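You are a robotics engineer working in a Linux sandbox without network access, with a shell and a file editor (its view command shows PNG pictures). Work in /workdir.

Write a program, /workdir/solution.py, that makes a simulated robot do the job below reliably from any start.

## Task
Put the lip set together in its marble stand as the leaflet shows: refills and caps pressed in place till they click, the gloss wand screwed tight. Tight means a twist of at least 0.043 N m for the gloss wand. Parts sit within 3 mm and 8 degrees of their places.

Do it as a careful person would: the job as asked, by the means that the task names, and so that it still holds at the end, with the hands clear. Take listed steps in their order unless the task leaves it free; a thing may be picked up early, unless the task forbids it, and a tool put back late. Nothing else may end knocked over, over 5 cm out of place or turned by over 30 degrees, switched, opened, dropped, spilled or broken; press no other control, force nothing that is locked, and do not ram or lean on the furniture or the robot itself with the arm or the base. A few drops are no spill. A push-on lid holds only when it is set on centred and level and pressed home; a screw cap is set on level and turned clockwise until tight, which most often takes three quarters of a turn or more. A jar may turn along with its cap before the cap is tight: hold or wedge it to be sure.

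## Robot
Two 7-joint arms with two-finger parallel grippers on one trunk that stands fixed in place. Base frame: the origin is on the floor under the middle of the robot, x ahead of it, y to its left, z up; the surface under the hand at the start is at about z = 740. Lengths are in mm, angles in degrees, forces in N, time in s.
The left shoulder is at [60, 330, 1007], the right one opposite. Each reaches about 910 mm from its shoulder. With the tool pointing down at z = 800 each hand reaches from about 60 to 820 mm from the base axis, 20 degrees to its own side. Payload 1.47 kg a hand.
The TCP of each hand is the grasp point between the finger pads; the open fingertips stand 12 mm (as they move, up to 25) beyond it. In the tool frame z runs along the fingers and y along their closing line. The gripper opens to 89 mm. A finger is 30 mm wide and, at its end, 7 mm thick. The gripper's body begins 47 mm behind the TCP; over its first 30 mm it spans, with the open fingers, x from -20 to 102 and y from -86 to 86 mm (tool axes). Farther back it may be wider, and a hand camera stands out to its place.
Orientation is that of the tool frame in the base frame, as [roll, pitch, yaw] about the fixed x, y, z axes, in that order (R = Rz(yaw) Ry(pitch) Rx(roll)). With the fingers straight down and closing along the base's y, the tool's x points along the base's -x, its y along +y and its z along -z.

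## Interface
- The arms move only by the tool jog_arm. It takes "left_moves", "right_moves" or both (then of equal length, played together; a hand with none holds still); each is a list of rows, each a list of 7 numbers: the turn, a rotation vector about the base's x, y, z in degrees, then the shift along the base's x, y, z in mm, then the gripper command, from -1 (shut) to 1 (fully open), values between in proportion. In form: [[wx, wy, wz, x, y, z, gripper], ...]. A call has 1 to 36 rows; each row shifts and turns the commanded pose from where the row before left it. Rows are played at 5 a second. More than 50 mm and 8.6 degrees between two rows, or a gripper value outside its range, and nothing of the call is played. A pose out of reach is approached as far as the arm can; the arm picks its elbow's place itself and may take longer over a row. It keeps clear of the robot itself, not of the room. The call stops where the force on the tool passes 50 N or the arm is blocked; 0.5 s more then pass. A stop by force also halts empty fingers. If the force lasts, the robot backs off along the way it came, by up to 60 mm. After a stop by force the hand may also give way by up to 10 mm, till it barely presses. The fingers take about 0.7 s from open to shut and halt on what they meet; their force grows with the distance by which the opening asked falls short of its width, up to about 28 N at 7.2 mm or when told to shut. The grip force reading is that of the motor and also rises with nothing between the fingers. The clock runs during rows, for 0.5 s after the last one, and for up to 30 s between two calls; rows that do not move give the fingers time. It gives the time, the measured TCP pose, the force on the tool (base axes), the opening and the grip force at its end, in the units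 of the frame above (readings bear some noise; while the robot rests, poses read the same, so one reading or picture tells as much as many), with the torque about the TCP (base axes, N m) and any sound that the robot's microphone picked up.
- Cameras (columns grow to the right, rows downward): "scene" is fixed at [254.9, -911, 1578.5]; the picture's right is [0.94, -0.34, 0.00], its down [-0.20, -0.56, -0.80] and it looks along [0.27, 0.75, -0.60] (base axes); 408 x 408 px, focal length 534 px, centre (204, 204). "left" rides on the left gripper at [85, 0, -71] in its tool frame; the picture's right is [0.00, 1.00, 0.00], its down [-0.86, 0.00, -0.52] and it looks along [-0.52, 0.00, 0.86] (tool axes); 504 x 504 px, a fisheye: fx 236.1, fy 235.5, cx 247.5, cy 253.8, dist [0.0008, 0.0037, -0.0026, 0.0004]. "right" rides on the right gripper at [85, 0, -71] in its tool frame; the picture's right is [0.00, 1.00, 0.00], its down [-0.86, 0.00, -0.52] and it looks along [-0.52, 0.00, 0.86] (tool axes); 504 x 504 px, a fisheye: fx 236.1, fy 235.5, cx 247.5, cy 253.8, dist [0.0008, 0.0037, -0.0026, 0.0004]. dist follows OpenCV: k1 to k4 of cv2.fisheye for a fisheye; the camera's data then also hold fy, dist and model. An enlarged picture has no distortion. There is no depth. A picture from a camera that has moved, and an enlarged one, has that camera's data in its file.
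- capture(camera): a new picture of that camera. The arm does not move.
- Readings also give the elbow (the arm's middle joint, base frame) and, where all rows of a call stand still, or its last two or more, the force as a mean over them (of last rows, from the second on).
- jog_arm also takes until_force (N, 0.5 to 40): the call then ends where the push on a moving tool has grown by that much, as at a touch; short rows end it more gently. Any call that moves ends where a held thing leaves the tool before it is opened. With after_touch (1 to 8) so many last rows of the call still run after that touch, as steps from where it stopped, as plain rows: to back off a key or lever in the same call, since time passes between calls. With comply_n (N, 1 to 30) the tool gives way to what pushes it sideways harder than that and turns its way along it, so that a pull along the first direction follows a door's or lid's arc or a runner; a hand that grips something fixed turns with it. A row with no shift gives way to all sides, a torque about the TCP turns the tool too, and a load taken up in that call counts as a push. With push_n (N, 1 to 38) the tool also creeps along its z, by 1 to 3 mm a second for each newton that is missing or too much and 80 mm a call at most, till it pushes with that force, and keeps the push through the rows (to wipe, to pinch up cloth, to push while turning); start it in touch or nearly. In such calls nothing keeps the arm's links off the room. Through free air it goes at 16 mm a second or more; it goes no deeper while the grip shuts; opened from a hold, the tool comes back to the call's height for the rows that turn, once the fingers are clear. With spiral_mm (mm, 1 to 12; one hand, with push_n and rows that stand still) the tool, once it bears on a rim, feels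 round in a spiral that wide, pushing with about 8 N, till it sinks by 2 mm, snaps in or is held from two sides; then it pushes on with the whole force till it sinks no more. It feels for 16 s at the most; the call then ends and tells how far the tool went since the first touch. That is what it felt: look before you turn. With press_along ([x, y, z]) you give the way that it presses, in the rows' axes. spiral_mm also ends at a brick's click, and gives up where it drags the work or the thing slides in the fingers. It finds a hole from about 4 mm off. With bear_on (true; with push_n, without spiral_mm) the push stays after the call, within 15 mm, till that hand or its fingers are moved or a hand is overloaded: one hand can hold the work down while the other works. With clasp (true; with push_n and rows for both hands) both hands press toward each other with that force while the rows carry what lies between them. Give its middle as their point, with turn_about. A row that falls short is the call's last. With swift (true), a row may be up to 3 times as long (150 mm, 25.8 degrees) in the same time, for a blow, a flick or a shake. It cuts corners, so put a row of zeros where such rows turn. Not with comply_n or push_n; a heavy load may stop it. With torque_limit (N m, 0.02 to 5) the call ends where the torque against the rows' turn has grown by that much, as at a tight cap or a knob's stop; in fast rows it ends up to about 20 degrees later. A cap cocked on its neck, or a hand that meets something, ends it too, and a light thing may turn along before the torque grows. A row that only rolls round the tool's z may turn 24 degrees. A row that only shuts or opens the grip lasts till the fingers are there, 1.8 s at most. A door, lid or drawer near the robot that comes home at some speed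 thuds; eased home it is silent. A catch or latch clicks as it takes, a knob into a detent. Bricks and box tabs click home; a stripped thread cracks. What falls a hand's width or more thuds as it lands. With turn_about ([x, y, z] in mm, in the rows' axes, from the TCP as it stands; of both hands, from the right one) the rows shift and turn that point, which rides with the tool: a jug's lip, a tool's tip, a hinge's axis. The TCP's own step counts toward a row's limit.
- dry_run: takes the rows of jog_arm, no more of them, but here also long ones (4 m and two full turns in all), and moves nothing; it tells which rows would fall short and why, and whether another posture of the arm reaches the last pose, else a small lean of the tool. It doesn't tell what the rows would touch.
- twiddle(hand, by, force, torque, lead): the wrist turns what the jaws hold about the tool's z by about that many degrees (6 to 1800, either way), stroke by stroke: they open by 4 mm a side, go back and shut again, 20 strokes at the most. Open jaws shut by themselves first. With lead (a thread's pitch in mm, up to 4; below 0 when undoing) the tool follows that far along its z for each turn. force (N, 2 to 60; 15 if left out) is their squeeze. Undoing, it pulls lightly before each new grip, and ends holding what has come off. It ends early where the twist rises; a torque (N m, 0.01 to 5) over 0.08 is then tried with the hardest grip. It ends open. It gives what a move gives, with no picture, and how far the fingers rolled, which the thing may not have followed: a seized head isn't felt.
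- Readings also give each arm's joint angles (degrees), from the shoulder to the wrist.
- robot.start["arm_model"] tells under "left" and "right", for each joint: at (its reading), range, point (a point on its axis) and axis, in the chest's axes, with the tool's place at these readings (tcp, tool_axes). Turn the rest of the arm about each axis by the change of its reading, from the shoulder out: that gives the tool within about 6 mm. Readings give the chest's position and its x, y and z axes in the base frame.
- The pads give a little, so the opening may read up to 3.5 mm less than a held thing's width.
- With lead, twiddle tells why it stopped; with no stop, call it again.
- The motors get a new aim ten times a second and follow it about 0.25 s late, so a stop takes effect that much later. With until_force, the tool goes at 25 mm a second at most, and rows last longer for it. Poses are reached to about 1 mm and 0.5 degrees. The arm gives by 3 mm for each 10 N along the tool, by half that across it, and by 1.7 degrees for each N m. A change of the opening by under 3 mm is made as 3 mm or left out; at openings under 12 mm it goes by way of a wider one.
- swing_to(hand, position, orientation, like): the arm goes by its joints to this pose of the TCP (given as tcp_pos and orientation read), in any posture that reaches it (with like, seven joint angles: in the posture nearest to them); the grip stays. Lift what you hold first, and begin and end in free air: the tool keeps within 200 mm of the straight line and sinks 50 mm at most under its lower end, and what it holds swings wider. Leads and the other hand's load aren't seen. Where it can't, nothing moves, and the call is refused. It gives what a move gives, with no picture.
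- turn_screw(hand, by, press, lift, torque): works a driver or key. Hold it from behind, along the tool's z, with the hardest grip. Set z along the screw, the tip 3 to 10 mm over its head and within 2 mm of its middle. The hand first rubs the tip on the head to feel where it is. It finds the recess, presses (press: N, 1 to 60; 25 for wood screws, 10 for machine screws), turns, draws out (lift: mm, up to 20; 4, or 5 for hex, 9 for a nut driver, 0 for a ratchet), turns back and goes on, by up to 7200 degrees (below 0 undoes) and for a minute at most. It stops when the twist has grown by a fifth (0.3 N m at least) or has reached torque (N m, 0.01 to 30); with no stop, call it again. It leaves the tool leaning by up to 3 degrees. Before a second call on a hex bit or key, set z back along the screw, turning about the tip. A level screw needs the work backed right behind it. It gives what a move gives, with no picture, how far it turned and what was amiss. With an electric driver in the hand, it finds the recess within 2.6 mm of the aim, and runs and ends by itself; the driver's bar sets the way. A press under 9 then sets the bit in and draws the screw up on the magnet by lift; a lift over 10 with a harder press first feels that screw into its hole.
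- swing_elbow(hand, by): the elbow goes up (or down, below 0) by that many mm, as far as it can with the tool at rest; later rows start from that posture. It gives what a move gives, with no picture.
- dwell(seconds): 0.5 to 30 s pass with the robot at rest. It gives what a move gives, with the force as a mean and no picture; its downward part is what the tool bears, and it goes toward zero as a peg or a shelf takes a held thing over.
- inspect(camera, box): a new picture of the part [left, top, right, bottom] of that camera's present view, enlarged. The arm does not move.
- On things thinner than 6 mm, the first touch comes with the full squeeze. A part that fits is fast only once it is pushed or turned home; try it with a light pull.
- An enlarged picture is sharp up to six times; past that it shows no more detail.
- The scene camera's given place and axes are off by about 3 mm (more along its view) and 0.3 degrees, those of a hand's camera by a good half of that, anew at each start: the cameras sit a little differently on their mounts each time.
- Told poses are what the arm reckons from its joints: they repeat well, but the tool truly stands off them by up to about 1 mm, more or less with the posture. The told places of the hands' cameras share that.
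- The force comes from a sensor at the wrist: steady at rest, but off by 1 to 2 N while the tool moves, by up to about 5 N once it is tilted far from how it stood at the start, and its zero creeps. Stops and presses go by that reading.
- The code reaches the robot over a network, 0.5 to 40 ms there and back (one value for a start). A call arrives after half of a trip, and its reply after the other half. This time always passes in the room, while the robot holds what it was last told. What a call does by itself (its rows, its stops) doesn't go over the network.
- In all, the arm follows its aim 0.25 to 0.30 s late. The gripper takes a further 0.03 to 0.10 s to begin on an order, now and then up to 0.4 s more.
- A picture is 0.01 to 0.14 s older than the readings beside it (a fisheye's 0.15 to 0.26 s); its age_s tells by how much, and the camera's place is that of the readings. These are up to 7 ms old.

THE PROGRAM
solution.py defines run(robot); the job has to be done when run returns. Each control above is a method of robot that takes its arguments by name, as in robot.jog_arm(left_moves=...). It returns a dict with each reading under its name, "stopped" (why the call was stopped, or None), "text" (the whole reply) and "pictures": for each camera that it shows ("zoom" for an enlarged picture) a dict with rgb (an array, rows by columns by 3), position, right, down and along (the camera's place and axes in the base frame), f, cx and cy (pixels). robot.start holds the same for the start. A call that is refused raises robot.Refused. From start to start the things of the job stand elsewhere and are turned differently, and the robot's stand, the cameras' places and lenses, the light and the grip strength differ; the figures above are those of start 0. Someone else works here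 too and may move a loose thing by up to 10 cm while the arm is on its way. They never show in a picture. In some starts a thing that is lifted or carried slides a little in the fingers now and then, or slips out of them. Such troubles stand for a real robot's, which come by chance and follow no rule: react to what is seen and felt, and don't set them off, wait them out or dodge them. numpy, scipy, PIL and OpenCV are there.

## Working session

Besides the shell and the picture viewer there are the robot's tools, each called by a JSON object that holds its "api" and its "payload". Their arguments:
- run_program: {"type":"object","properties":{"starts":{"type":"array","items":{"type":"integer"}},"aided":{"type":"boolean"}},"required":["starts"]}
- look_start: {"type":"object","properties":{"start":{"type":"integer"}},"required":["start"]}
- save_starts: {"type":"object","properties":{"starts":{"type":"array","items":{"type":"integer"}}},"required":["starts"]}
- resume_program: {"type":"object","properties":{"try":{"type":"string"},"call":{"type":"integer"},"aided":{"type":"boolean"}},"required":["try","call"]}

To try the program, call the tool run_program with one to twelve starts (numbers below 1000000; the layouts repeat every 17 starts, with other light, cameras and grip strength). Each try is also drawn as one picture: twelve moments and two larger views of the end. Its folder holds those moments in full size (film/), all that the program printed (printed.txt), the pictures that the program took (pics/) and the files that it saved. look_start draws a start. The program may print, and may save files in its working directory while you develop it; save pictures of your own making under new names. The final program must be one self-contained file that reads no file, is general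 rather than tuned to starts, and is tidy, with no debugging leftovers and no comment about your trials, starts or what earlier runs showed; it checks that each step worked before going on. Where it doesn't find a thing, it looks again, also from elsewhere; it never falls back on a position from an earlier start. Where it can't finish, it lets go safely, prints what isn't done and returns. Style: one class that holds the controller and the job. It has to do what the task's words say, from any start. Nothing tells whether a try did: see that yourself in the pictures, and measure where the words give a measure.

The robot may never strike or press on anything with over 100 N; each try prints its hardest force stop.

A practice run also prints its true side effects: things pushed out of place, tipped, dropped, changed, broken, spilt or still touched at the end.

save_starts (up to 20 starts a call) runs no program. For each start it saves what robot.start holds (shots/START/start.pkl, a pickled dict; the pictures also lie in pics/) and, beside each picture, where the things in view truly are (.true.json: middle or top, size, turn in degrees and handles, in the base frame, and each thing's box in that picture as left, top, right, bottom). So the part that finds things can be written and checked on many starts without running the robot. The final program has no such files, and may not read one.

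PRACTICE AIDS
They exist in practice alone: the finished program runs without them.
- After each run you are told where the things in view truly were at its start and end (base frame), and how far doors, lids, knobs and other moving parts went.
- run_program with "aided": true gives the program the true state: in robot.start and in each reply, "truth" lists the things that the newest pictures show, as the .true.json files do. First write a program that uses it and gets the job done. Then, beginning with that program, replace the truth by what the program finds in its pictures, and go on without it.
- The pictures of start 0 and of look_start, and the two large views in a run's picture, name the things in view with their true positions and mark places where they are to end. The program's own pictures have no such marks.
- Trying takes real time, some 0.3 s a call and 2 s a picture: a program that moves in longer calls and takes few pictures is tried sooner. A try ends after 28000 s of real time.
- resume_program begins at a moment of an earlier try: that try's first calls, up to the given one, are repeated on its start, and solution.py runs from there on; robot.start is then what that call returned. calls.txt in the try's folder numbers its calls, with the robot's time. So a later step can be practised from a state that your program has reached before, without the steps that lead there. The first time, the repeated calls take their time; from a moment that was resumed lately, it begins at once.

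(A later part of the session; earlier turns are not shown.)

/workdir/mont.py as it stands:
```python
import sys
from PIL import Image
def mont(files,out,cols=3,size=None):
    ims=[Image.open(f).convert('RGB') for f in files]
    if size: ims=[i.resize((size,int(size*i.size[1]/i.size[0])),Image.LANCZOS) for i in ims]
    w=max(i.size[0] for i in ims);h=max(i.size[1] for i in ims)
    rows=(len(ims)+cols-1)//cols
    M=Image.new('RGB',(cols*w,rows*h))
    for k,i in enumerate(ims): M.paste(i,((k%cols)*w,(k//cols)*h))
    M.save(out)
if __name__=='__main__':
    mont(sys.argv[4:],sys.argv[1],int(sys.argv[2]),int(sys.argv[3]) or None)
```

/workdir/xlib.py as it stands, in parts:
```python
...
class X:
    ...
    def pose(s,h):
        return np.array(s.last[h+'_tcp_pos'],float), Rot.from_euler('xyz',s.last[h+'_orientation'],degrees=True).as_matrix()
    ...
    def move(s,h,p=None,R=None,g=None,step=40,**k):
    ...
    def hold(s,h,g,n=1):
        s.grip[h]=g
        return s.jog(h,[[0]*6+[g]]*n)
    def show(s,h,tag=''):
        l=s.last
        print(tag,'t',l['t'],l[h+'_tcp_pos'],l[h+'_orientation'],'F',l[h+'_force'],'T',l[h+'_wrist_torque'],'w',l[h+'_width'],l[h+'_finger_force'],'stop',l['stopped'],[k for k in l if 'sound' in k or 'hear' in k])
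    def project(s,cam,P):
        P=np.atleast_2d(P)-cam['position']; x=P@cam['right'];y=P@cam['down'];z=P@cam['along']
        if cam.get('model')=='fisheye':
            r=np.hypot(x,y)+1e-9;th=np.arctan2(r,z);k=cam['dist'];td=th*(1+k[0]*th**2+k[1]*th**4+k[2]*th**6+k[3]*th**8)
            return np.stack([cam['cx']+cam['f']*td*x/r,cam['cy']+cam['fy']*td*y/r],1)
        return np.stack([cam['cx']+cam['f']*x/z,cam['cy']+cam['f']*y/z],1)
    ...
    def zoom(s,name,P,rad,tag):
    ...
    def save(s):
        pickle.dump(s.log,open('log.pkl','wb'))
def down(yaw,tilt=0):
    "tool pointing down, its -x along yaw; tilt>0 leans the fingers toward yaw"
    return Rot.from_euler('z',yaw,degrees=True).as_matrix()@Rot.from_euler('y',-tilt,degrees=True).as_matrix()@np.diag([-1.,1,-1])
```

```bash
cd /workdir; d=$(ls -d runs/* | tail -1); echo $d; cat $d/printed.txt; cat $d/calls.txt; ls $d $d/pics
```

```text
runs/005_start9
t: 1.8
left_tcp_pos: [507.5, 162.2, 1019.6]
left_orientation: [179.9, -0.1, -139.2]
left_force: [-0.1, 0.3, -0.2]
left_wrist_torque: [-0.03, -0.02, 0.0]
left_width: 88.8
left_finger_force: 0.0
left_joint angles: [34.9, 0.1, -14.4, 108.2, 0.1, 71.9, -118.7]
left_elbow: [109.0, 311.0, 1300.1]
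right_tcp_pos: [529.3, -310.5, 992.9]
right_orientation: [180.0, 0.0, -180.0]
right_force: [0.1, 0.0, 0.0]
right_wrist_torque: [0.0, 0.01, -0.01]
right_width: 88.8
right_finger_force: 0.0
right_joint angles: [-82.4, 28.6, 97.7, 112.1, -29.5, 74.3, -154.9]
right_elbow: [128.8, -455.8, 1267.9]
left joints allow a turn about the tool's z of: [50.0, -290.0]
chest position: [0.0, 0.1, 1007.2]
chest axes: [[1.0, 0.0, 0.0], [0.0, 1.0, 0.0], [0.0, 0.0, 1.0]]
['stopped', 'text', 't', 'left_tcp_pos', 'left_orientation', 'left_force', 'left_wrist_torque', 'left_width', 'left_finger_force', 'left_joint angles', 'left_elbow', 'right_tcp_pos', 'right_orientation', 'right_force', 'right_wrist_torque', 'right_width', 'right_finger_force', 'right_joint angles', 'right_elbow', "left joints allow a turn about the tool's z of", 'chest position', 'chest axes', 'truth', 'pictures'] <class 'dict'> [] 0.5521981716156006
 t 3.2 [507.3, 162.3, 1019.7] [-180.0, 0.0, -139.3] F [0.0, 0.0, 0.1] T [0.0, 0.0, 0.0] w 26.9 0.1 stop None []
0.3647482395172119
 t 8.1 [507.2, 161.2, 1020.1] [180.0, -0.1, 130.4] F [0.1, 0.1, -0.1] T [-0.02, 0.01, 0.0] w 26.9 0.2 stop None []
-1 t 9.4 [507.3, 161.4, 1020.1] [180.0, -0.1, 130.5] F [0.0, 0.3, 0.2] T [-0.05, 0.0, 0.0] w 0.0 17.9 stop None []
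-0.7 t 10.6 [507.3, 161.4, 1020.1] [180.0, -0.1, 130.5] F [-0.1, 0.1, 0.2] T [-0.02, -0.01, 0.0] w 12.9 0.0 stop None []
-0.4 t 11.9 [507.3, 161.4, 1020.1] [180.0, -0.1, 130.5] F [-0.1, 0.1, 0.2] T [-0.02, -0.01, 0.0] w 26.9 0.1 stop None []
-0.1 t 13.2 [507.3, 161.4, 1020.1] [180.0, -0.1, 130.5] F [0.0, 0.2, 0.1] T [-0.02, 0.01, 0.0] w 40.0 0.0 stop None []
0.3 t 14.5 [507.3, 161.4, 1020.1] [180.0, -0.1, 130.5] F [-0.1, 0.2, 0.2] T [-0.02, -0.01, 0.0] w 58.0 0.0 stop None []
1 t 16.0 [507.3, 161.4, 1020.1] [180.0, -0.1, 130.5] F [0.1, 0.3, 0.0] T [-0.04, 0.01, 0.0] w 88.8 0.0 stop None []
t: 16.0
left_tcp_pos: [507.3, 161.4, 1020.1]
left_orientation: [180.0, -0.1, 130.5]
left_force: [0.1, 0.3, 0.0]
left_mean force: [-0.09, 0.17, 0.15]
left_wrist_torque: [-0.04, 0.01, 0.0]
left_width: 88.8
left_finger_force: 0.0
left_joint angles: [125.7, -49.5, -75.6, 104.4, -47.4, 91.4, -173.6]
left_elbow: [225.9, 474.0, 1206.9]
right_tcp_pos: [529.3, -310.6, 992.9]
right_orientation: [180.0, 0.0, -180.0]
right_force: [-0.1, 0.0, 0.1]
right_mean force: [-0.04, -0.11, 0.15]
right_wrist_torque: [0.0, 0.0, 0.0]
right_width: 88.8
right_finger_force: 0.0
right_joint angles: [-82.4, 28.6, 97.7, 112.1, -29.5, 74.3, -154.9]
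right_elbow: [128.8, -455.8, 1267.9]
left joints allow a turn about the tool's z of: [10.0, -360.0]
chest position: [0.0, 0.1, 1007.2]
chest axes: [[1.0, 0.0, 0.0], [0.0, 1.0, 0.0], [0.0, 0.0, 1.0]]
1 1.8 s jog_arm
2 1.8 s inspect
3 1.9 s inspect
4 3.2 s jog_arm
5 3.2 s inspect
6 8.1 s jog_arm
7 8.1 s inspect
8 9.4 s jog_arm
9 9.4 s inspect
10 9.5 s inspect
11 10.6 s jog_arm
12 10.7 s inspect
13 10.8 s inspect
14 11.9 s jog_arm
15 11.9 s inspect
16 12.1 s inspect
17 13.2 s jog_arm
18 13.2 s inspect
19 13.3 s inspect
20 14.5 s jog_arm
21 14.5 s inspect
22 14.6 s inspect
23 16.0 s jog_arm
24 16.0 s inspect
25 16.1 s inspect
runs/005_start9:
calls.txt
film
film.png
front_-0.1.png
front_-0.4.png
front_-0.7.png
front_-1.png
front_0.3.png
front_1.png
front_all.png
log.pkl
own_-0.1.png
own_-0.4.png
own_-0.7.png
own_-1.png
own_0.3.png
own_1.png
pics
printed.txt
side_25.png
side_all.png
side_open.png
solution.py

runs/005_start9/pics:
000_left.json
000_left.png
000_right.json
000_right.png
000_scene.json
000_scene.png
002_zoom.json
002_zoom.png
003_zoom.json
003_zoom.png
005_zoom.json
005_zoom.png
008_zoom.json
008_zoom.png
010_zoom.json
010_zoom.png
011_zoom.json
011_zoom.png
013_zoom.json
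013_zoom.png
014_zoom.json
014_zoom.png
016_zoom.json
016_zoom.png
017_zoom.json
017_zoom.png
020_zoom.json
020_zoom.png
021_zoom.json
021_zoom.png
023_zoom.json
023_zoom.png
024_zoom.json
024_zoom.png
026_zoom.json
026_zoom.png
027_zoom.json
027_zoom.png
```

```bash
cd /workdir; cat > grid.py <<'E'
import pickle,sys,numpy as np,cv2
from xlib import *
L=pickle.load(open('runs/005_start9/log.pkl','rb'))
x=X.__new__(X)
outs=[]
for e in L:
    if e['tag'] not in ['side_all','side_25','front_all','front_-1','front_-0.4','front_1']: continue
    st=e['state'];p=np.array(st['left_tcp_pos']);R=Rot.from_euler('xyz',st['left_orientation'],degrees=True).as_matrix()
    cam=e['pic']; ax=0 if 'side' in e['tag'] else 1
    big='all' in e['tag']
    sc=2.0 if big else 4.0; N=620
    u,v=np.meshgrid(np.arange(N),np.arange(N))
    z0=(-260 if big else -115)
    T=np.zeros((N*N,3)); T[:,ax]=(u.ravel()-N/2)/sc; T[:,2]=v.ravel()/sc+z0
    uv=x.project(cam,p+T@R.T).astype(np.float32)
    im=cv2.remap(cam['rgb'],uv[:,0].reshape(N,N)-.5,uv[:,1].reshape(N,N)-.5,cv2.INTER_CUBIC)
    if not big: im=(255*(im/255.)**0.6).astype(np.uint8)
    stp=20 if big else 10
    for k in range(-300,300,stp):
        a=int(N/2+k*sc); b=int((k-z0)*sc)
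        ov=im.copy();cv2.line(ov,(a,0),(a,N),(255,0,0) if k==0 else (0,120,255),1);cv2.line(ov,(0,b),(N,b),(255,0,0) if k==0 else (0,120,255),1)
        im=cv2.addWeighted(ov,.35,im,.65,0)
        cv2.putText(im,str(k),(a-8,12),0,.35,(0,0,0),1);cv2.putText(im,str(k),(0,b),0,.35,(0,0,0),1)
    outs.append(im)
Image.fromarray(np.vstack([np.hstack(outs[:3]),np.hstack(outs[3:])])).save('pics/m.png')
E
python3 grid.py; python3 mont.py pics/m2.png 3 400 runs/005_start9/own_*.png
```

```text
(no output)
```

View /workdir/pics/m.png

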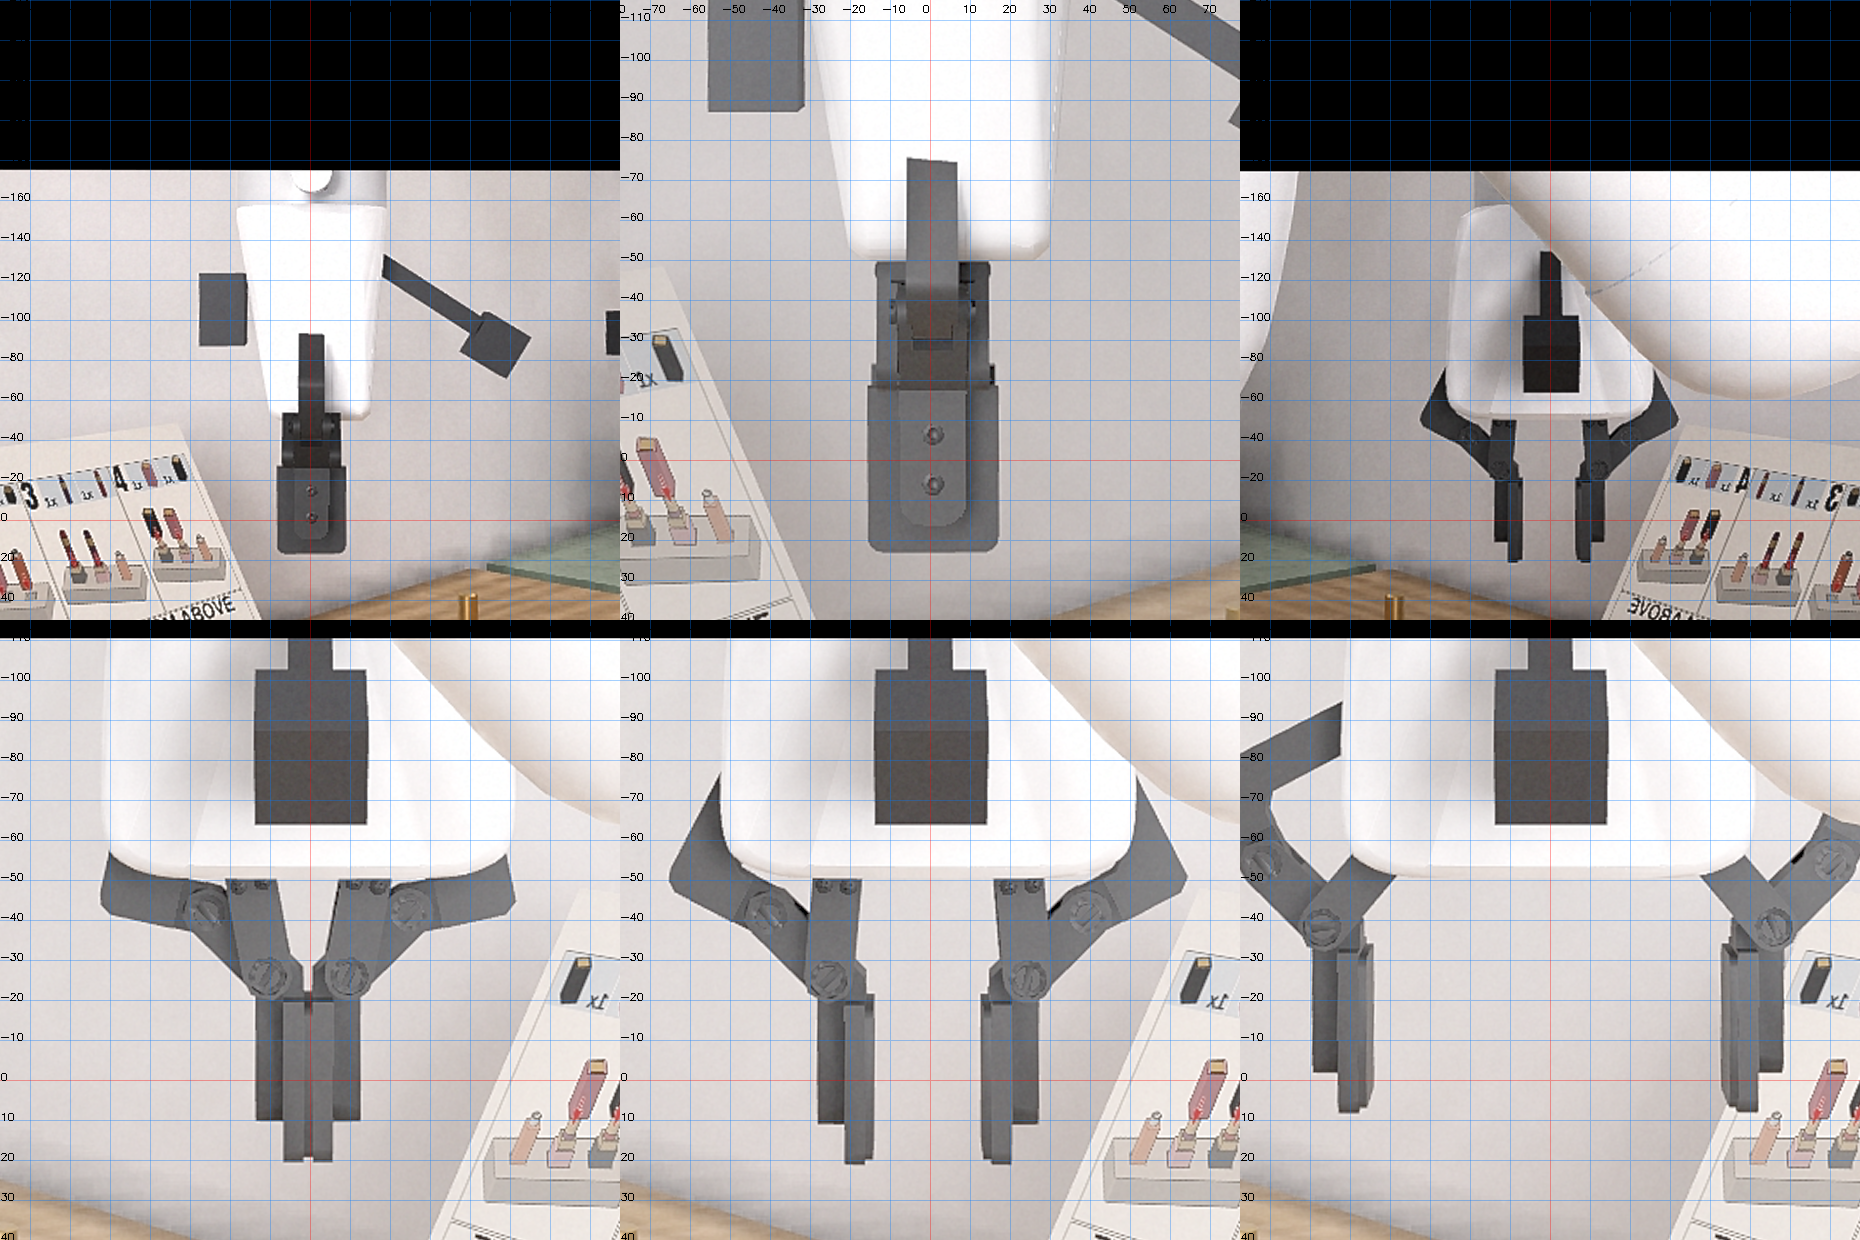

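View /workdir/pics/m2.png

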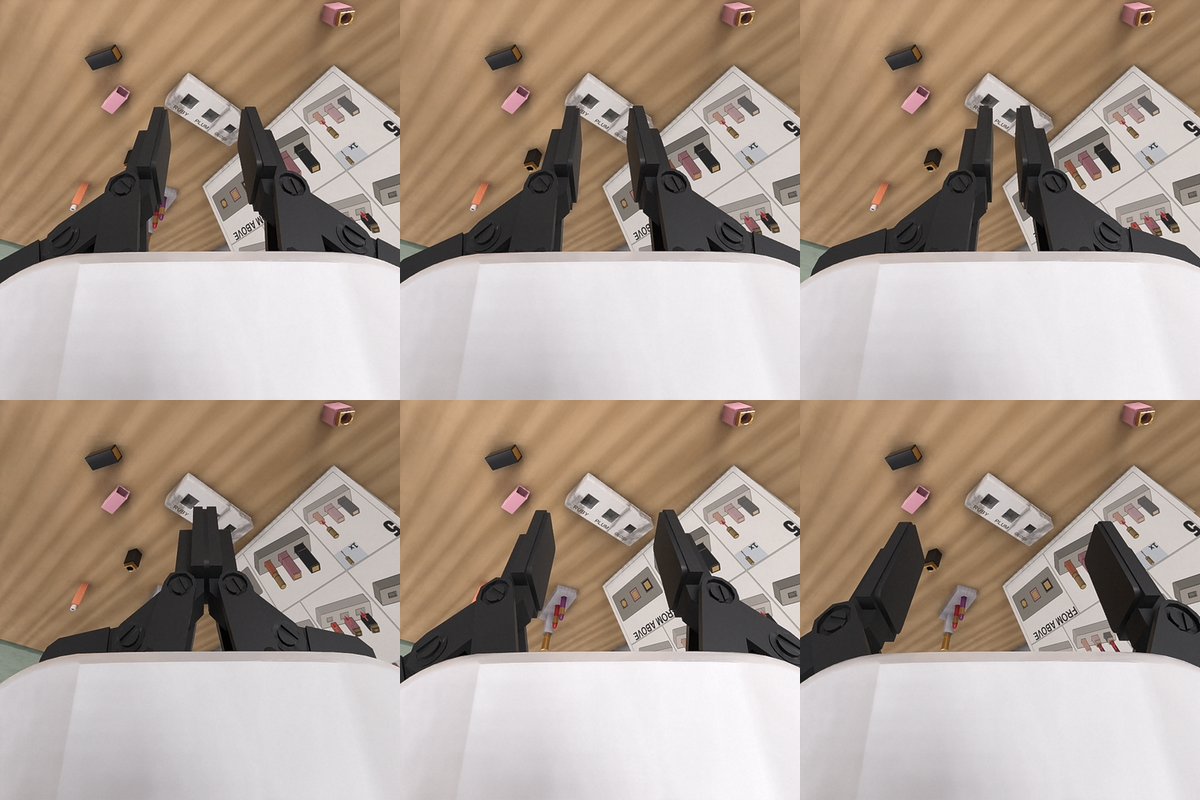

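```bash
cd /workdir; cat xlib.py > solution.py; cat >> solution.py <<'E'
def G(w): return w/89*2-1
def run(robot):
    x=X(robot); h='left'
    # stand from above and obliquely
    S=np.array([641,34,766.])
    def look(h,P,yaw,dist,tilt):
        R=down(yaw,tilt); d=R@np.array([-.3,0,.954])
        x.move(h,np.array(P)-d*dist-R@[85,0,-71],R); x.show(h,'look')
    look(h,S,0,230,-17); x.zoom(h,S,100,'stand_top'); x.zoom(h,S+[-50,0,0],30,'ruby_top'); x.zoom(h,S+[0,0,0],30,'plum_top'); x.zoom(h,S+[50,0,0],30,'gloss_top')
    look(h,S,0,170,10); x.zoom(h,S,100,'stand_obl'); x.zoom(h,S+[-50,0,0],30,'ruby_obl'); x.zoom(h,S+[50,0,0],30,'gloss_obl')
    C=np.array([659,299,784.])
    x.move(h,x.pose(h)[0]+[0,0,60])
    look(h,C,-42,170,-17); x.zoom(h,C,22,'case_top')
    look(h,C,-42,150,25); x.zoom(h,C-[0,0,18],35,'case_obl')
    x.move(h,[450,300,1000],down(0))
    h='right'
    T=np.array([557,-365,805.])
    look(h,T,13,170,-17); x.zoom(h,T,20,'tube_top')
    look(h,T,13,150,25); x.zoom(h,T-[0,0,25],45,'tube_obl')
    # refill
    P=np.array([747,-301,785+24.])
    x.move(h,P+[0,0,100],down(0,0),g=G(30)); x.show(h)
    x.move(h,P); x.show(h); x.zoom(h,P-[0,0,20],50,'refill_pre')
    x.hold(h,-1); x.show(h)
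    x.move(h,P+[0,0,70]); x.show(h); x.zoom(h,P+[0,0,70-30],45,'refill_held'); x.zoom('scene',P+[0,0,30],50,'refill_scene');x.zoom(h,[747,-301,756],20,'holder_hole')
    print(x.last['truth'])
    x.move(h,P,until_force=10); x.show(h); x.hold(h,G(32)); x.move(h,P+[0,0,90])
    W=np.array([760,-356,812+24.])
    x.move(h,W+[0,0,70],g=G(40)); x.move(h,W); x.show(h); x.zoom(h,W-[0,0,20],50,'wand_pre'); x.hold(h,-1); x.show(h)
    x.move(h,W+[0,0,70]); x.show(h); x.zoom(h,W+[0,0,70-40],50,'wand_held'); x.zoom('scene',W+[0,0,20],60,'wand_scene')
    print(x.last['truth'])
    x.save()
E
```

```text
(no output)
```

{"api": "run_program", "payload": {"starts": [9], "aided": true}}

```text
start 9: the program ran to its end; ended at 35 s after 37 calls; force stops 0; side effects: ls wand is still touched; picture: runs/006_start9/film.png
truly, at the start (base frame, mm): marble lipstick stand middle [641.0, 34.0, 753.0], turned 0.0 degrees; lipstick case middle [594.0, -178.0, 762.0], turned 64.0 degrees; lipstick case middle [659.0, 299.0, 762.0], turned -132.0 degrees; lip gloss tube middle [557.0, -365.0, 772.0], turned 13.0 degrees; lipstick refill middle [747.0, -301.0, 778.0], turned -77.0 degrees; square lipstick cap middle [424.0, 5.0, 752.0], turned -121.0 degrees; lipstick refill middle [737.0, -259.0, 778.0], turned -77.0 degrees; square lipstick cap middle [483.0, -60.0, 752.0], turned 87.0 degrees; gloss wand middle [760.0, -356.0, 799.0], turned -77.0 degrees; refill holder middle [749.0, -309.0, 771.0], turned -77.0 degrees
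truly, at the end (base frame, mm): marble lipstick stand middle [641.0, 34.0, 753.0], turned 0.0 degrees; lipstick case middle [594.0, -178.0, 762.0], turned 64.0 degrees; lipstick case middle [659.0, 299.0, 762.0], turned -132.0 degrees; lip gloss tube middle [557.0, -365.0, 772.0], turned 13.0 degrees; lipstick refill middle [747.0, -301.0, 778.0], turned -77.0 degrees; square lipstick cap middle [424.0, 5.0, 752.0], turned -121.0 degrees; lipstick refill middle [737.0, -259.0, 778.0], turned -76.0 degrees; square lipstick cap middle [483.0, -60.0, 752.0], turned 87.0 degrees; gloss wand middle [759.0, -355.0, 870.0], turned -77.0 degrees; refill holder middle [749.0, -309.0, 771.0], turned -76.0 degrees; lip set leaflet middle [863.0, 53.0, 873.0], turned -83.0 degrees
: 'gloss wand', 'centre': [760.0, -356.0, 799.0], 'size': [19.0, 19.0, 81.0], 'yaw': -76.0, 'tilt': 0, 'foot_top_z': [759.0, 840.0]}, {'name': 'refill holder', 'centre': [749.0, -309.0, 771.0], 'size': [150.0, 56.0, 62.0], 'yaw': -76.0, 'tilt': 0, 'foot_top_z': [740.0, 802.0]}, {'name': 'lip set leaflet', 'centre': [863.0, 53.0, 873.0], 'size': [420.0, 193.0, 265.0], 'yaw': -83.0, 'tilt': 0, 'foot_top_z': [740.0, 1005.0]}]
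 t 27.4 [747.0, -301.0, 809.2] [179.8, 0.2, -180.0] F [-0.6, -0.2, 2.6] T [0.05, -0.02, 0.01] w 14.0 21.9 stop None []
 t 32.5 [760.8, -356.7, 837.2] [179.8, 0.2, 179.9] F [0.0, -0.2, 0.3] T [0.03, 0.01, 0.0] w 40.0 0.1 stop None []
 t 33.9 [760.7, -356.4, 836.5] [179.8, 0.1, 179.9] F [-0.2, -0.1, -0.1] T [0.01, -0.03, 0.0] w 18.9 21.5 stop None []
 t 35.0 [759.4, -355.4, 906.7] [179.8, 0.1, -180.0] F [-0.1, -0.2, 0.0] T [0.02, 0.0, 0.01] w 18.9 21.5 stop None []
[{'name': 'marble lipstick stand', 'centre': [641.0, 34.0, 753.0], 'size': [170.0, 72.0, 26.0], 'yaw': 0.0, 'tilt': 0, 'foot_top_z': [740.0, 766.0]}, {'name': 'lipstick case', 'centre': [594.0, -178.0, 762.0], 'size': [25.0, 25.0, 44.0], 'yaw': 64.0, 'tilt': 0, 'foot_top_z': [740.0, 784.0]}, {'name': 'lipstick case', 'centre': [659.0, 299.0, 762.0], 'size': [25.0, 25.0, 44.0], 'yaw': -132.0, 'tilt': 0, 'foot_top_z': [740.0, 784.0]}, {'name': 'lip gloss tube', 'centre': [557.0, -365.0, 772.0], 'size': [18.0, 18.0, 65.0], 'yaw': 13.0, 'tilt': 0, 'foot_top_z': [740.0, 805.0]}, {'name': 'lipstick refill', 'centre': [747.0, -301.0, 778.0], 'size': [14.0, 14.0, 68.0], 'yaw': -77.0, 'tilt': 0, 'foot_top_z': [744.0, 811.0]}, {'name': 'square lipstick cap', 'centre': [424.0, 5.0, 752.0], 'size': [25.0, 25.0, 48.0], 'yaw': -121.0, 'tilt': 90, 'foot_top_z': [740.0, 765.0]}, {'name': 'lipstick refill', 'centre': [737.0, -259.0, 778.0], 'size': [14.0, 14.0, 68.0], 'yaw': -76.0, 'tilt': 0, 'foot_top_z': [744.0, 811.0]}, {'name': 'square lipstick cap', 'centre': [483.0, -60.0, 752.0], 'size': [25.0, 25.0, 48.0], 'yaw': 87.0, 'tilt': 90, 'foot_top_z': [740.0, 765.0]}, {'name': 'gloss wand', 'centre': [759.0, -355.0, 869.0], 'size': [19.0, 19.0, 81.0], 'yaw': -77.0, 'tilt': 0, 'foot_top_z': [829.0, 910.0]}, {'name': 'refill holder',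 'centre': [749.0, -309.0, 771.0], 'size': [150.0, 56.0, 62.0], 'yaw': -76.0, 'tilt': 0, 'foot_top_z': [740.0, 802.0]}, {'name': 'lip set leaflet', 'centre': [863.0, 53.0, 873.0], 'size': [420.0, 193.0, 265.0], 'yaw': -83.0, 'tilt': 0, 'foot_top_z': [740.0, 1005.0]}]
```

```bash
cd /workdir; d=$(ls -d runs/* | tail -1); echo $d; cut -c1-200 $d/printed.txt; cd $d; python3 ../../mont.py ../../pics/m.png 4 0 stand_top.png ruby_top.png gloss_top.png stand_obl.png ruby_obl.png gloss_obl.png case_top.png case_obl.png tube_top.png tube_obl.png refill_pre.png refill_held.png refill_scene.png wand_pre.png wand_held.png wand_scene.png
```

```text
runs/006_start9
look t 2.3 [646.1, 52.9, 923.2] [-179.9, -13.2, 179.8] F [0.0, -0.3, 0.3] T [0.04, 0.0, -0.01] w 88.8 0.0 stop None []
look t 4.5 [657.9, 33.5, 862.3] [-179.8, 9.8, -179.9] F [-0.2, 0.2, 0.0] T [-0.03, -0.02, 0.0] w 88.8 0.0 stop None []
look t 9.9 [692.0, 206.2, 876.2] [178.1, -10.6, 148.1] F [0.1, -0.5, -0.1] T [0.08, 0.02, -0.01] w 88.8 0.2 stop None []
look t 11.5 [671.0, 271.1, 868.7] [-179.7, 15.1, 141.2] F [-0.2, 0.9, 0.5] T [-0.12, -0.02, -0.02] w 88.8 0.0 stop None []
look t 15.2 [614.2, -351.1, 881.4] [-180.0, -17.0, -166.9] F [-0.4, 0.6, 0.2] T [-0.09, -0.07, 0.01] w 88.8 0.0 stop None []
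look t 17.1 [562.8, -363.2, 887.7] [-179.9, 24.9, -167.1] F [-0.5, -0.8, -1.2] T [0.12, -0.14, 0.06] w 88.8 0.1 stop None []
 t 19.0 [746.4, -301.7, 909.3] [179.7, -0.3, 179.9] F [-0.1, -0.2, 0.2] T [0.0, -0.02, -0.01] w 29.7 0.0 stop None []
 t 20.3 [747.4, -301.2, 809.3] [179.9, -0.1, 179.9] F [-0.3, -0.2, 0.1] T [0.0, -0.04, 0.0] w 29.7 0.0 stop None []
 t 21.7 [747.4, -301.2, 809.2] [179.8, -0.1, -180.0] F [-0.2, 0.0, 0.0] T [-0.01, -0.02, 0.0] w 14.0 22.2 stop None []
 t 23.6 [747.2, -301.5, 879.0] [179.8, 0.2, -180.0] F [-0.1, 0.0, -0.4] T [0.0, -0.02, 0.01] w 14.0 21.8 stop None []
[{'name': 'marble lipstick stand', 'centre': [641.0, 34.0, 753.0], 'size': [170.0, 72.0, 26.0], 'yaw': 0.0, 'tilt': 0, 'foot_top_z': [740.0, 766.0]}, {'name': 'lipstick case', 'centre': [594.0, -178.0
 t 27.4 [747.0, -301.0, 809.2] [179.8, 0.2, -180.0] F [-0.6, -0.2, 2.6] T [0.05, -0.02, 0.01] w 14.0 21.9 stop None []
 t 32.5 [760.8, -356.7, 837.2] [179.8, 0.2, 179.9] F [0.0, -0.2, 0.3] T [0.03, 0.01, 0.0] w 40.0 0.1 stop None []
 t 33.9 [760.7, -356.4, 836.5] [179.8, 0.1, 179.9] F [-0.2, -0.1, -0.1] T [0.01, -0.03, 0.0] w 18.9 21.5 stop None []
 t 35.0 [759.4, -355.4, 906.7] [179.8, 0.1, -180.0] F [-0.1, -0.2, 0.0] T [0.02, 0.0, 0.01] w 18.9 21.5 stop None []
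[{'name': 'marble lipstick stand', 'centre': [641.0, 34.0, 753.0], 'size': [170.0, 72.0, 26.0], 'yaw': 0.0, 'tilt': 0, 'foot_top_z': [740.0, 766.0]}, {'name': 'lipstick case', 'centre': [594.0, -178.0
```

View /workdir/pics/m.png

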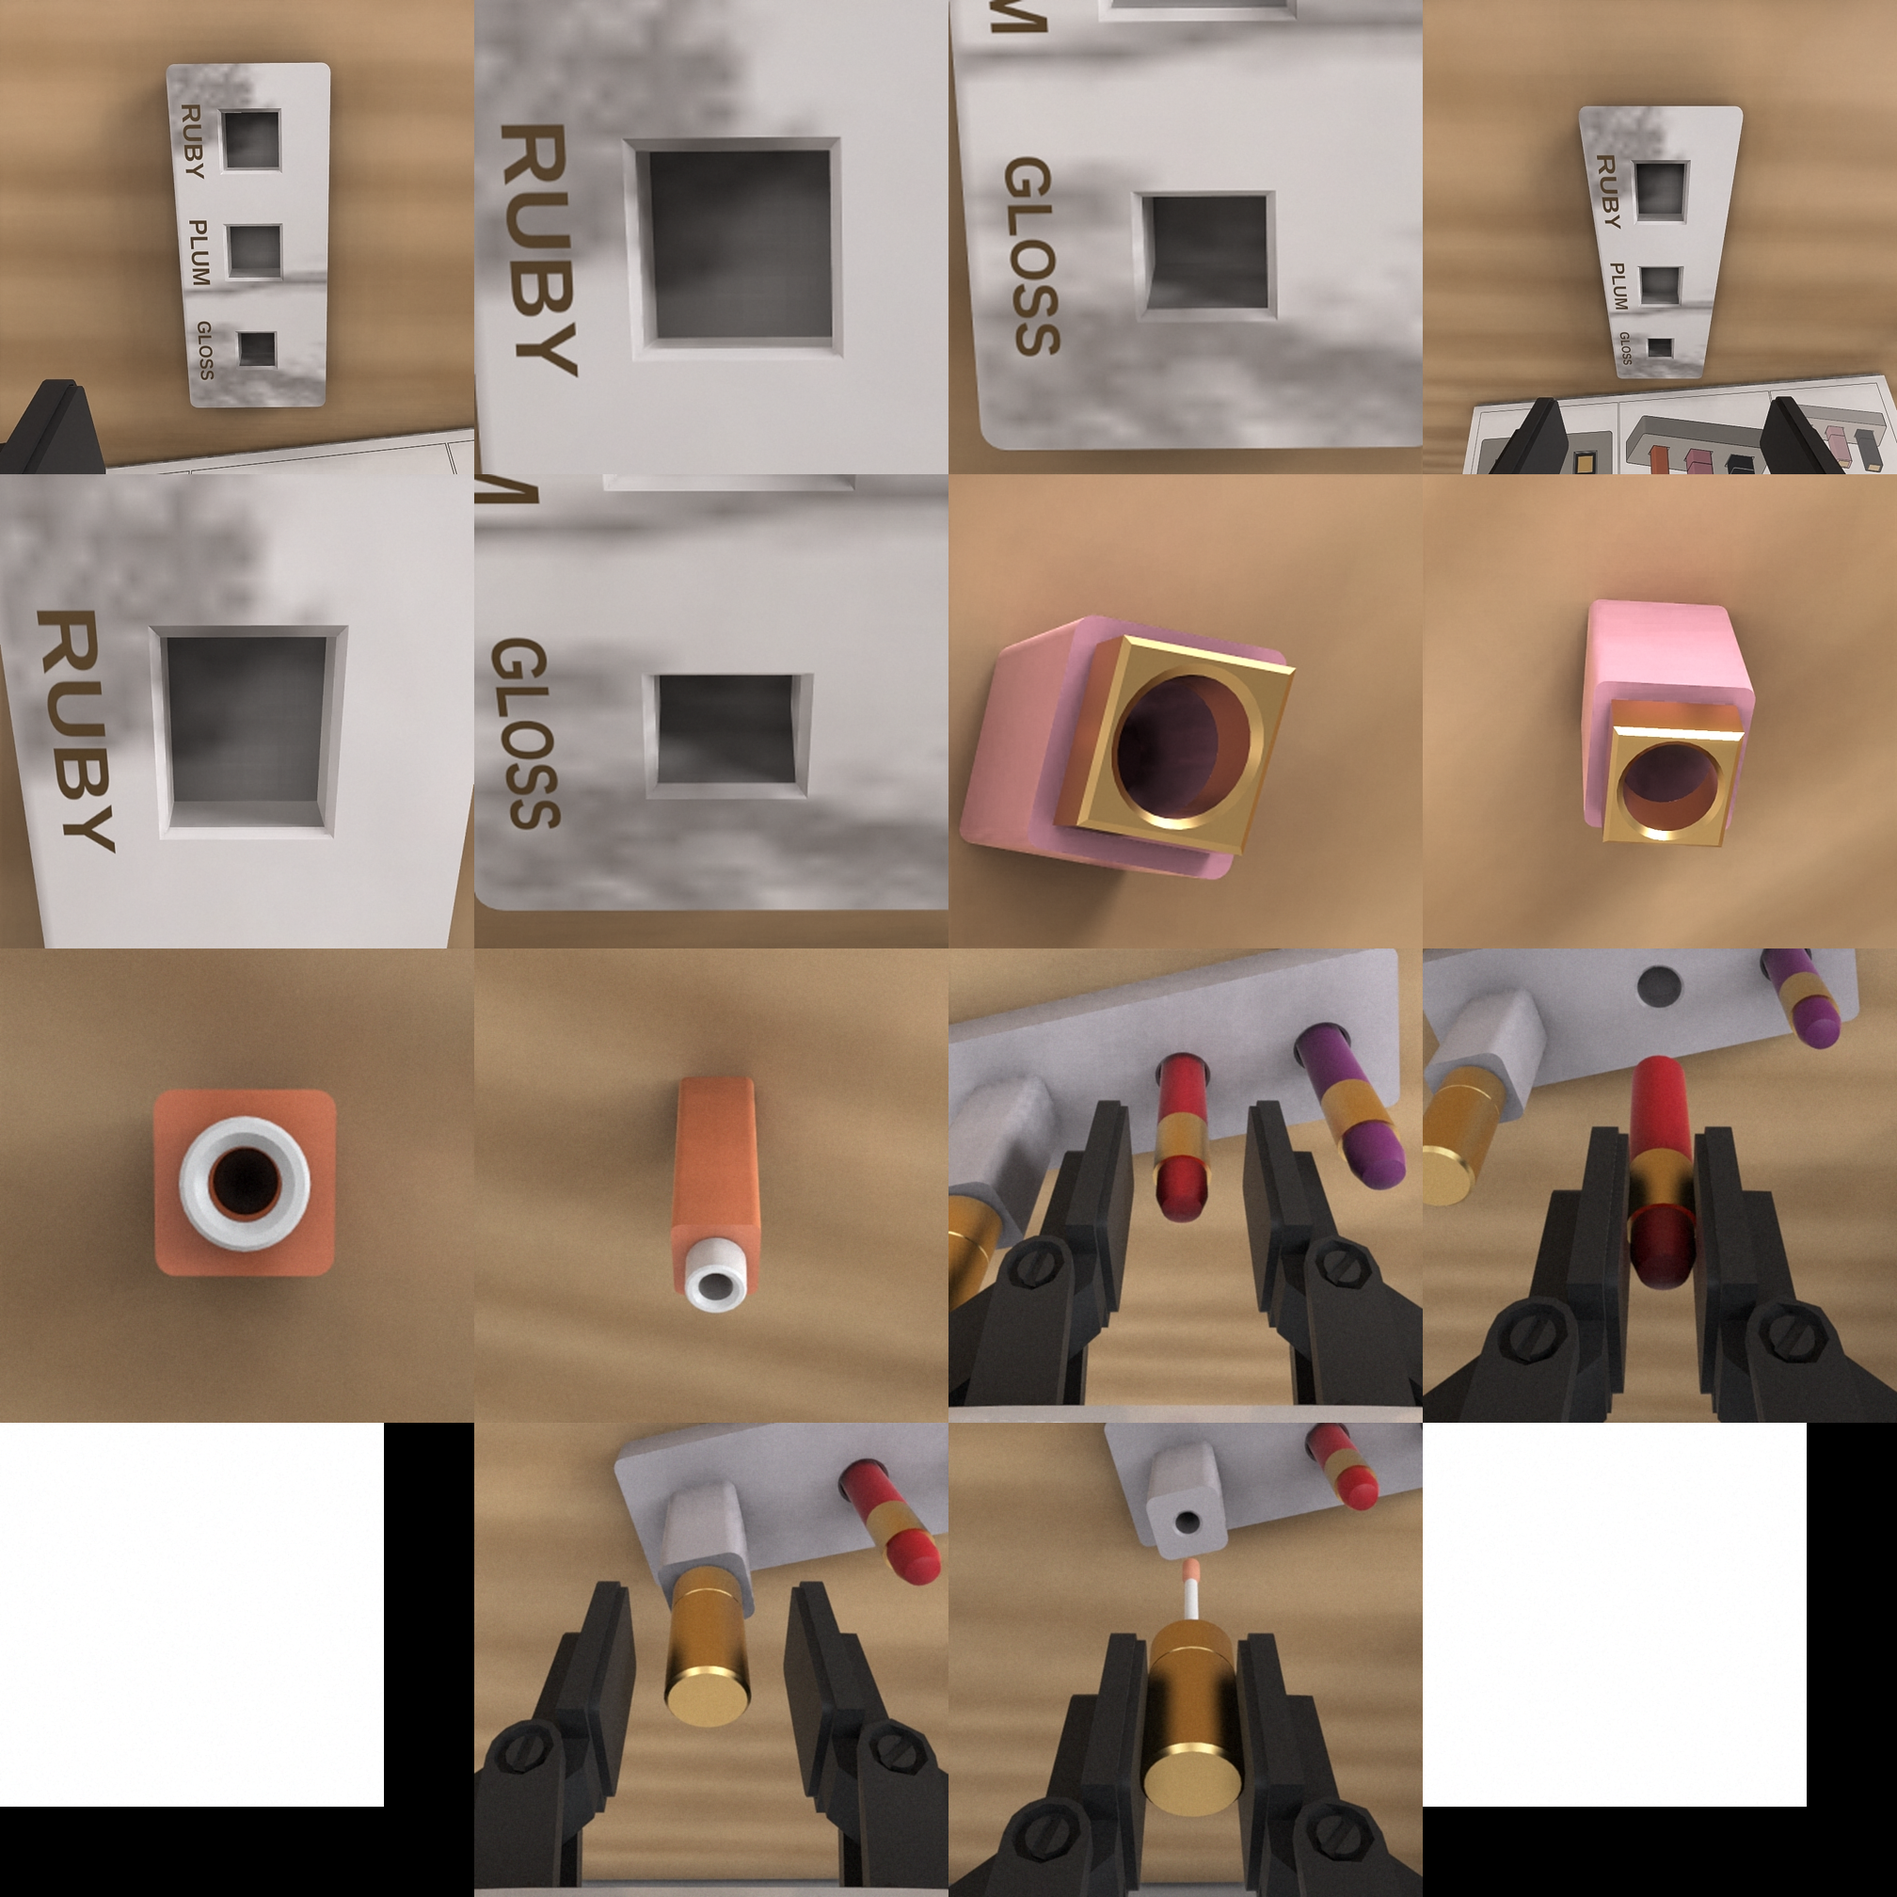

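```bash
cd /workdir; cat > rect.py <<'E'
import pickle,sys,numpy as np,cv2
from xlib import *
x=X.__new__(X)
def rect(cam,O,ex,ey,half,N=640,stp=5,gam=1):
    sc=N/2/half
    u,v=np.meshgrid(np.arange(N),np.arange(N))
    P=np.array(O,float)+np.outer((u.ravel()-N/2)/sc,ex)+np.outer((v.ravel()-N/2)/sc,ey)
    uv=x.project(cam,P).astype(np.float32)
    im=cv2.remap(cam['rgb'],uv[:,0].reshape(N,N)-.5,uv[:,1].reshape(N,N)-.5,cv2.INTER_CUBIC)
    im=(255*(im/255.)**gam).astype(np.uint8)
    ov=im.copy()
    for k in np.arange(-300,300,stp):
        a=int(round(N/2+k*sc))
        cv2.line(ov,(a,0),(a,N),(255,0,0) if k==0 else (0,120,255),1);cv2.line(ov,(0,a),(N,a),(255,0,0) if k==0 else (0,120,255),1)
        cv2.putText(im,str(k),(a-8,12),0,.35,(255,255,255),1);cv2.putText(im,str(k),(0,a),0,.35,(255,255,255),1)
    return cv2.addWeighted(ov,.3,im,.7,0)
def ax(d): d=np.radians(d); return np.array([np.cos(d),np.sin(d),0])
if __name__=='__main__':
    L={e['tag']:e for e in pickle.load(open('runs/006_start9/log.pkl','rb'))}
    for k in ['stand_top','ruby_top','case_obl']: print(L[k]['box'],{a:b for a,b in L[k]['pic'].items() if a!='rgb'})
    o=[rect(L['stand_top']['pic'],[641,34,766],ax(0),ax(-90),90,stp=10),
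       rect(L['ruby_top']['pic'],[591,34,766],ax(0),ax(-90),24,stp=2),
       rect(L['gloss_top']['pic'],[691,34,766],ax(0),ax(-90),24,stp=2),
       rect(L['case_top']['pic'],[659,299,784],ax(-42),ax(-132),16,stp=2),
       rect(L['tube_top']['pic'],[557,-365,805],ax(13),ax(-77),12,stp=2),
       rect(L['case_obl']['pic'],np.array([659,299,762])-12.5*ax(-42),ax(48),[0,0,-1],30,stp=2)]
    Image.fromarray(np.vstack([np.hstack(o[:3]),np.hstack(o[3:])])).save('pics/m.png')
E
python3 rect.py
```

```text
[137, 144, 323, 330] {'position': array([ 578.9,   53.8, 1011.4]), 'right': array([ 0.0042,  1.    , -0.0018]), 'down': array([ 0.9516, -0.0034,  0.3071]), 'along': array([ 0.3071, -0.003 , -0.9516]), 'f': 553.3, 'cx': 304.7, 'cy': 302.8, 'age_s': 0.241}
[200, 162, 257, 219] {'position': array([ 578.9,   53.8, 1011.4]), 'right': array([ 0.0041,  1.    , -0.0016]), 'down': array([ 0.9517, -0.0035,  0.3071]), 'along': array([ 0.3071, -0.0027, -0.9517]), 'f': 1880.2, 'cx': 413.8, 'cy': 783.6, 'age_s': 0.231}
[219, 122, 318, 221] {'position': array([592.4, 335.6, 914.5]), 'right': array([ 0.6275,  0.7786, -0.0047]), 'down': array([ 0.5404, -0.4312,  0.7225]), 'along': array([ 0.5605, -0.456 , -0.6914]), 'f': 992.8, 'cx': 147.6, 'cy': 643.4, 'age_s': 0.255}
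```

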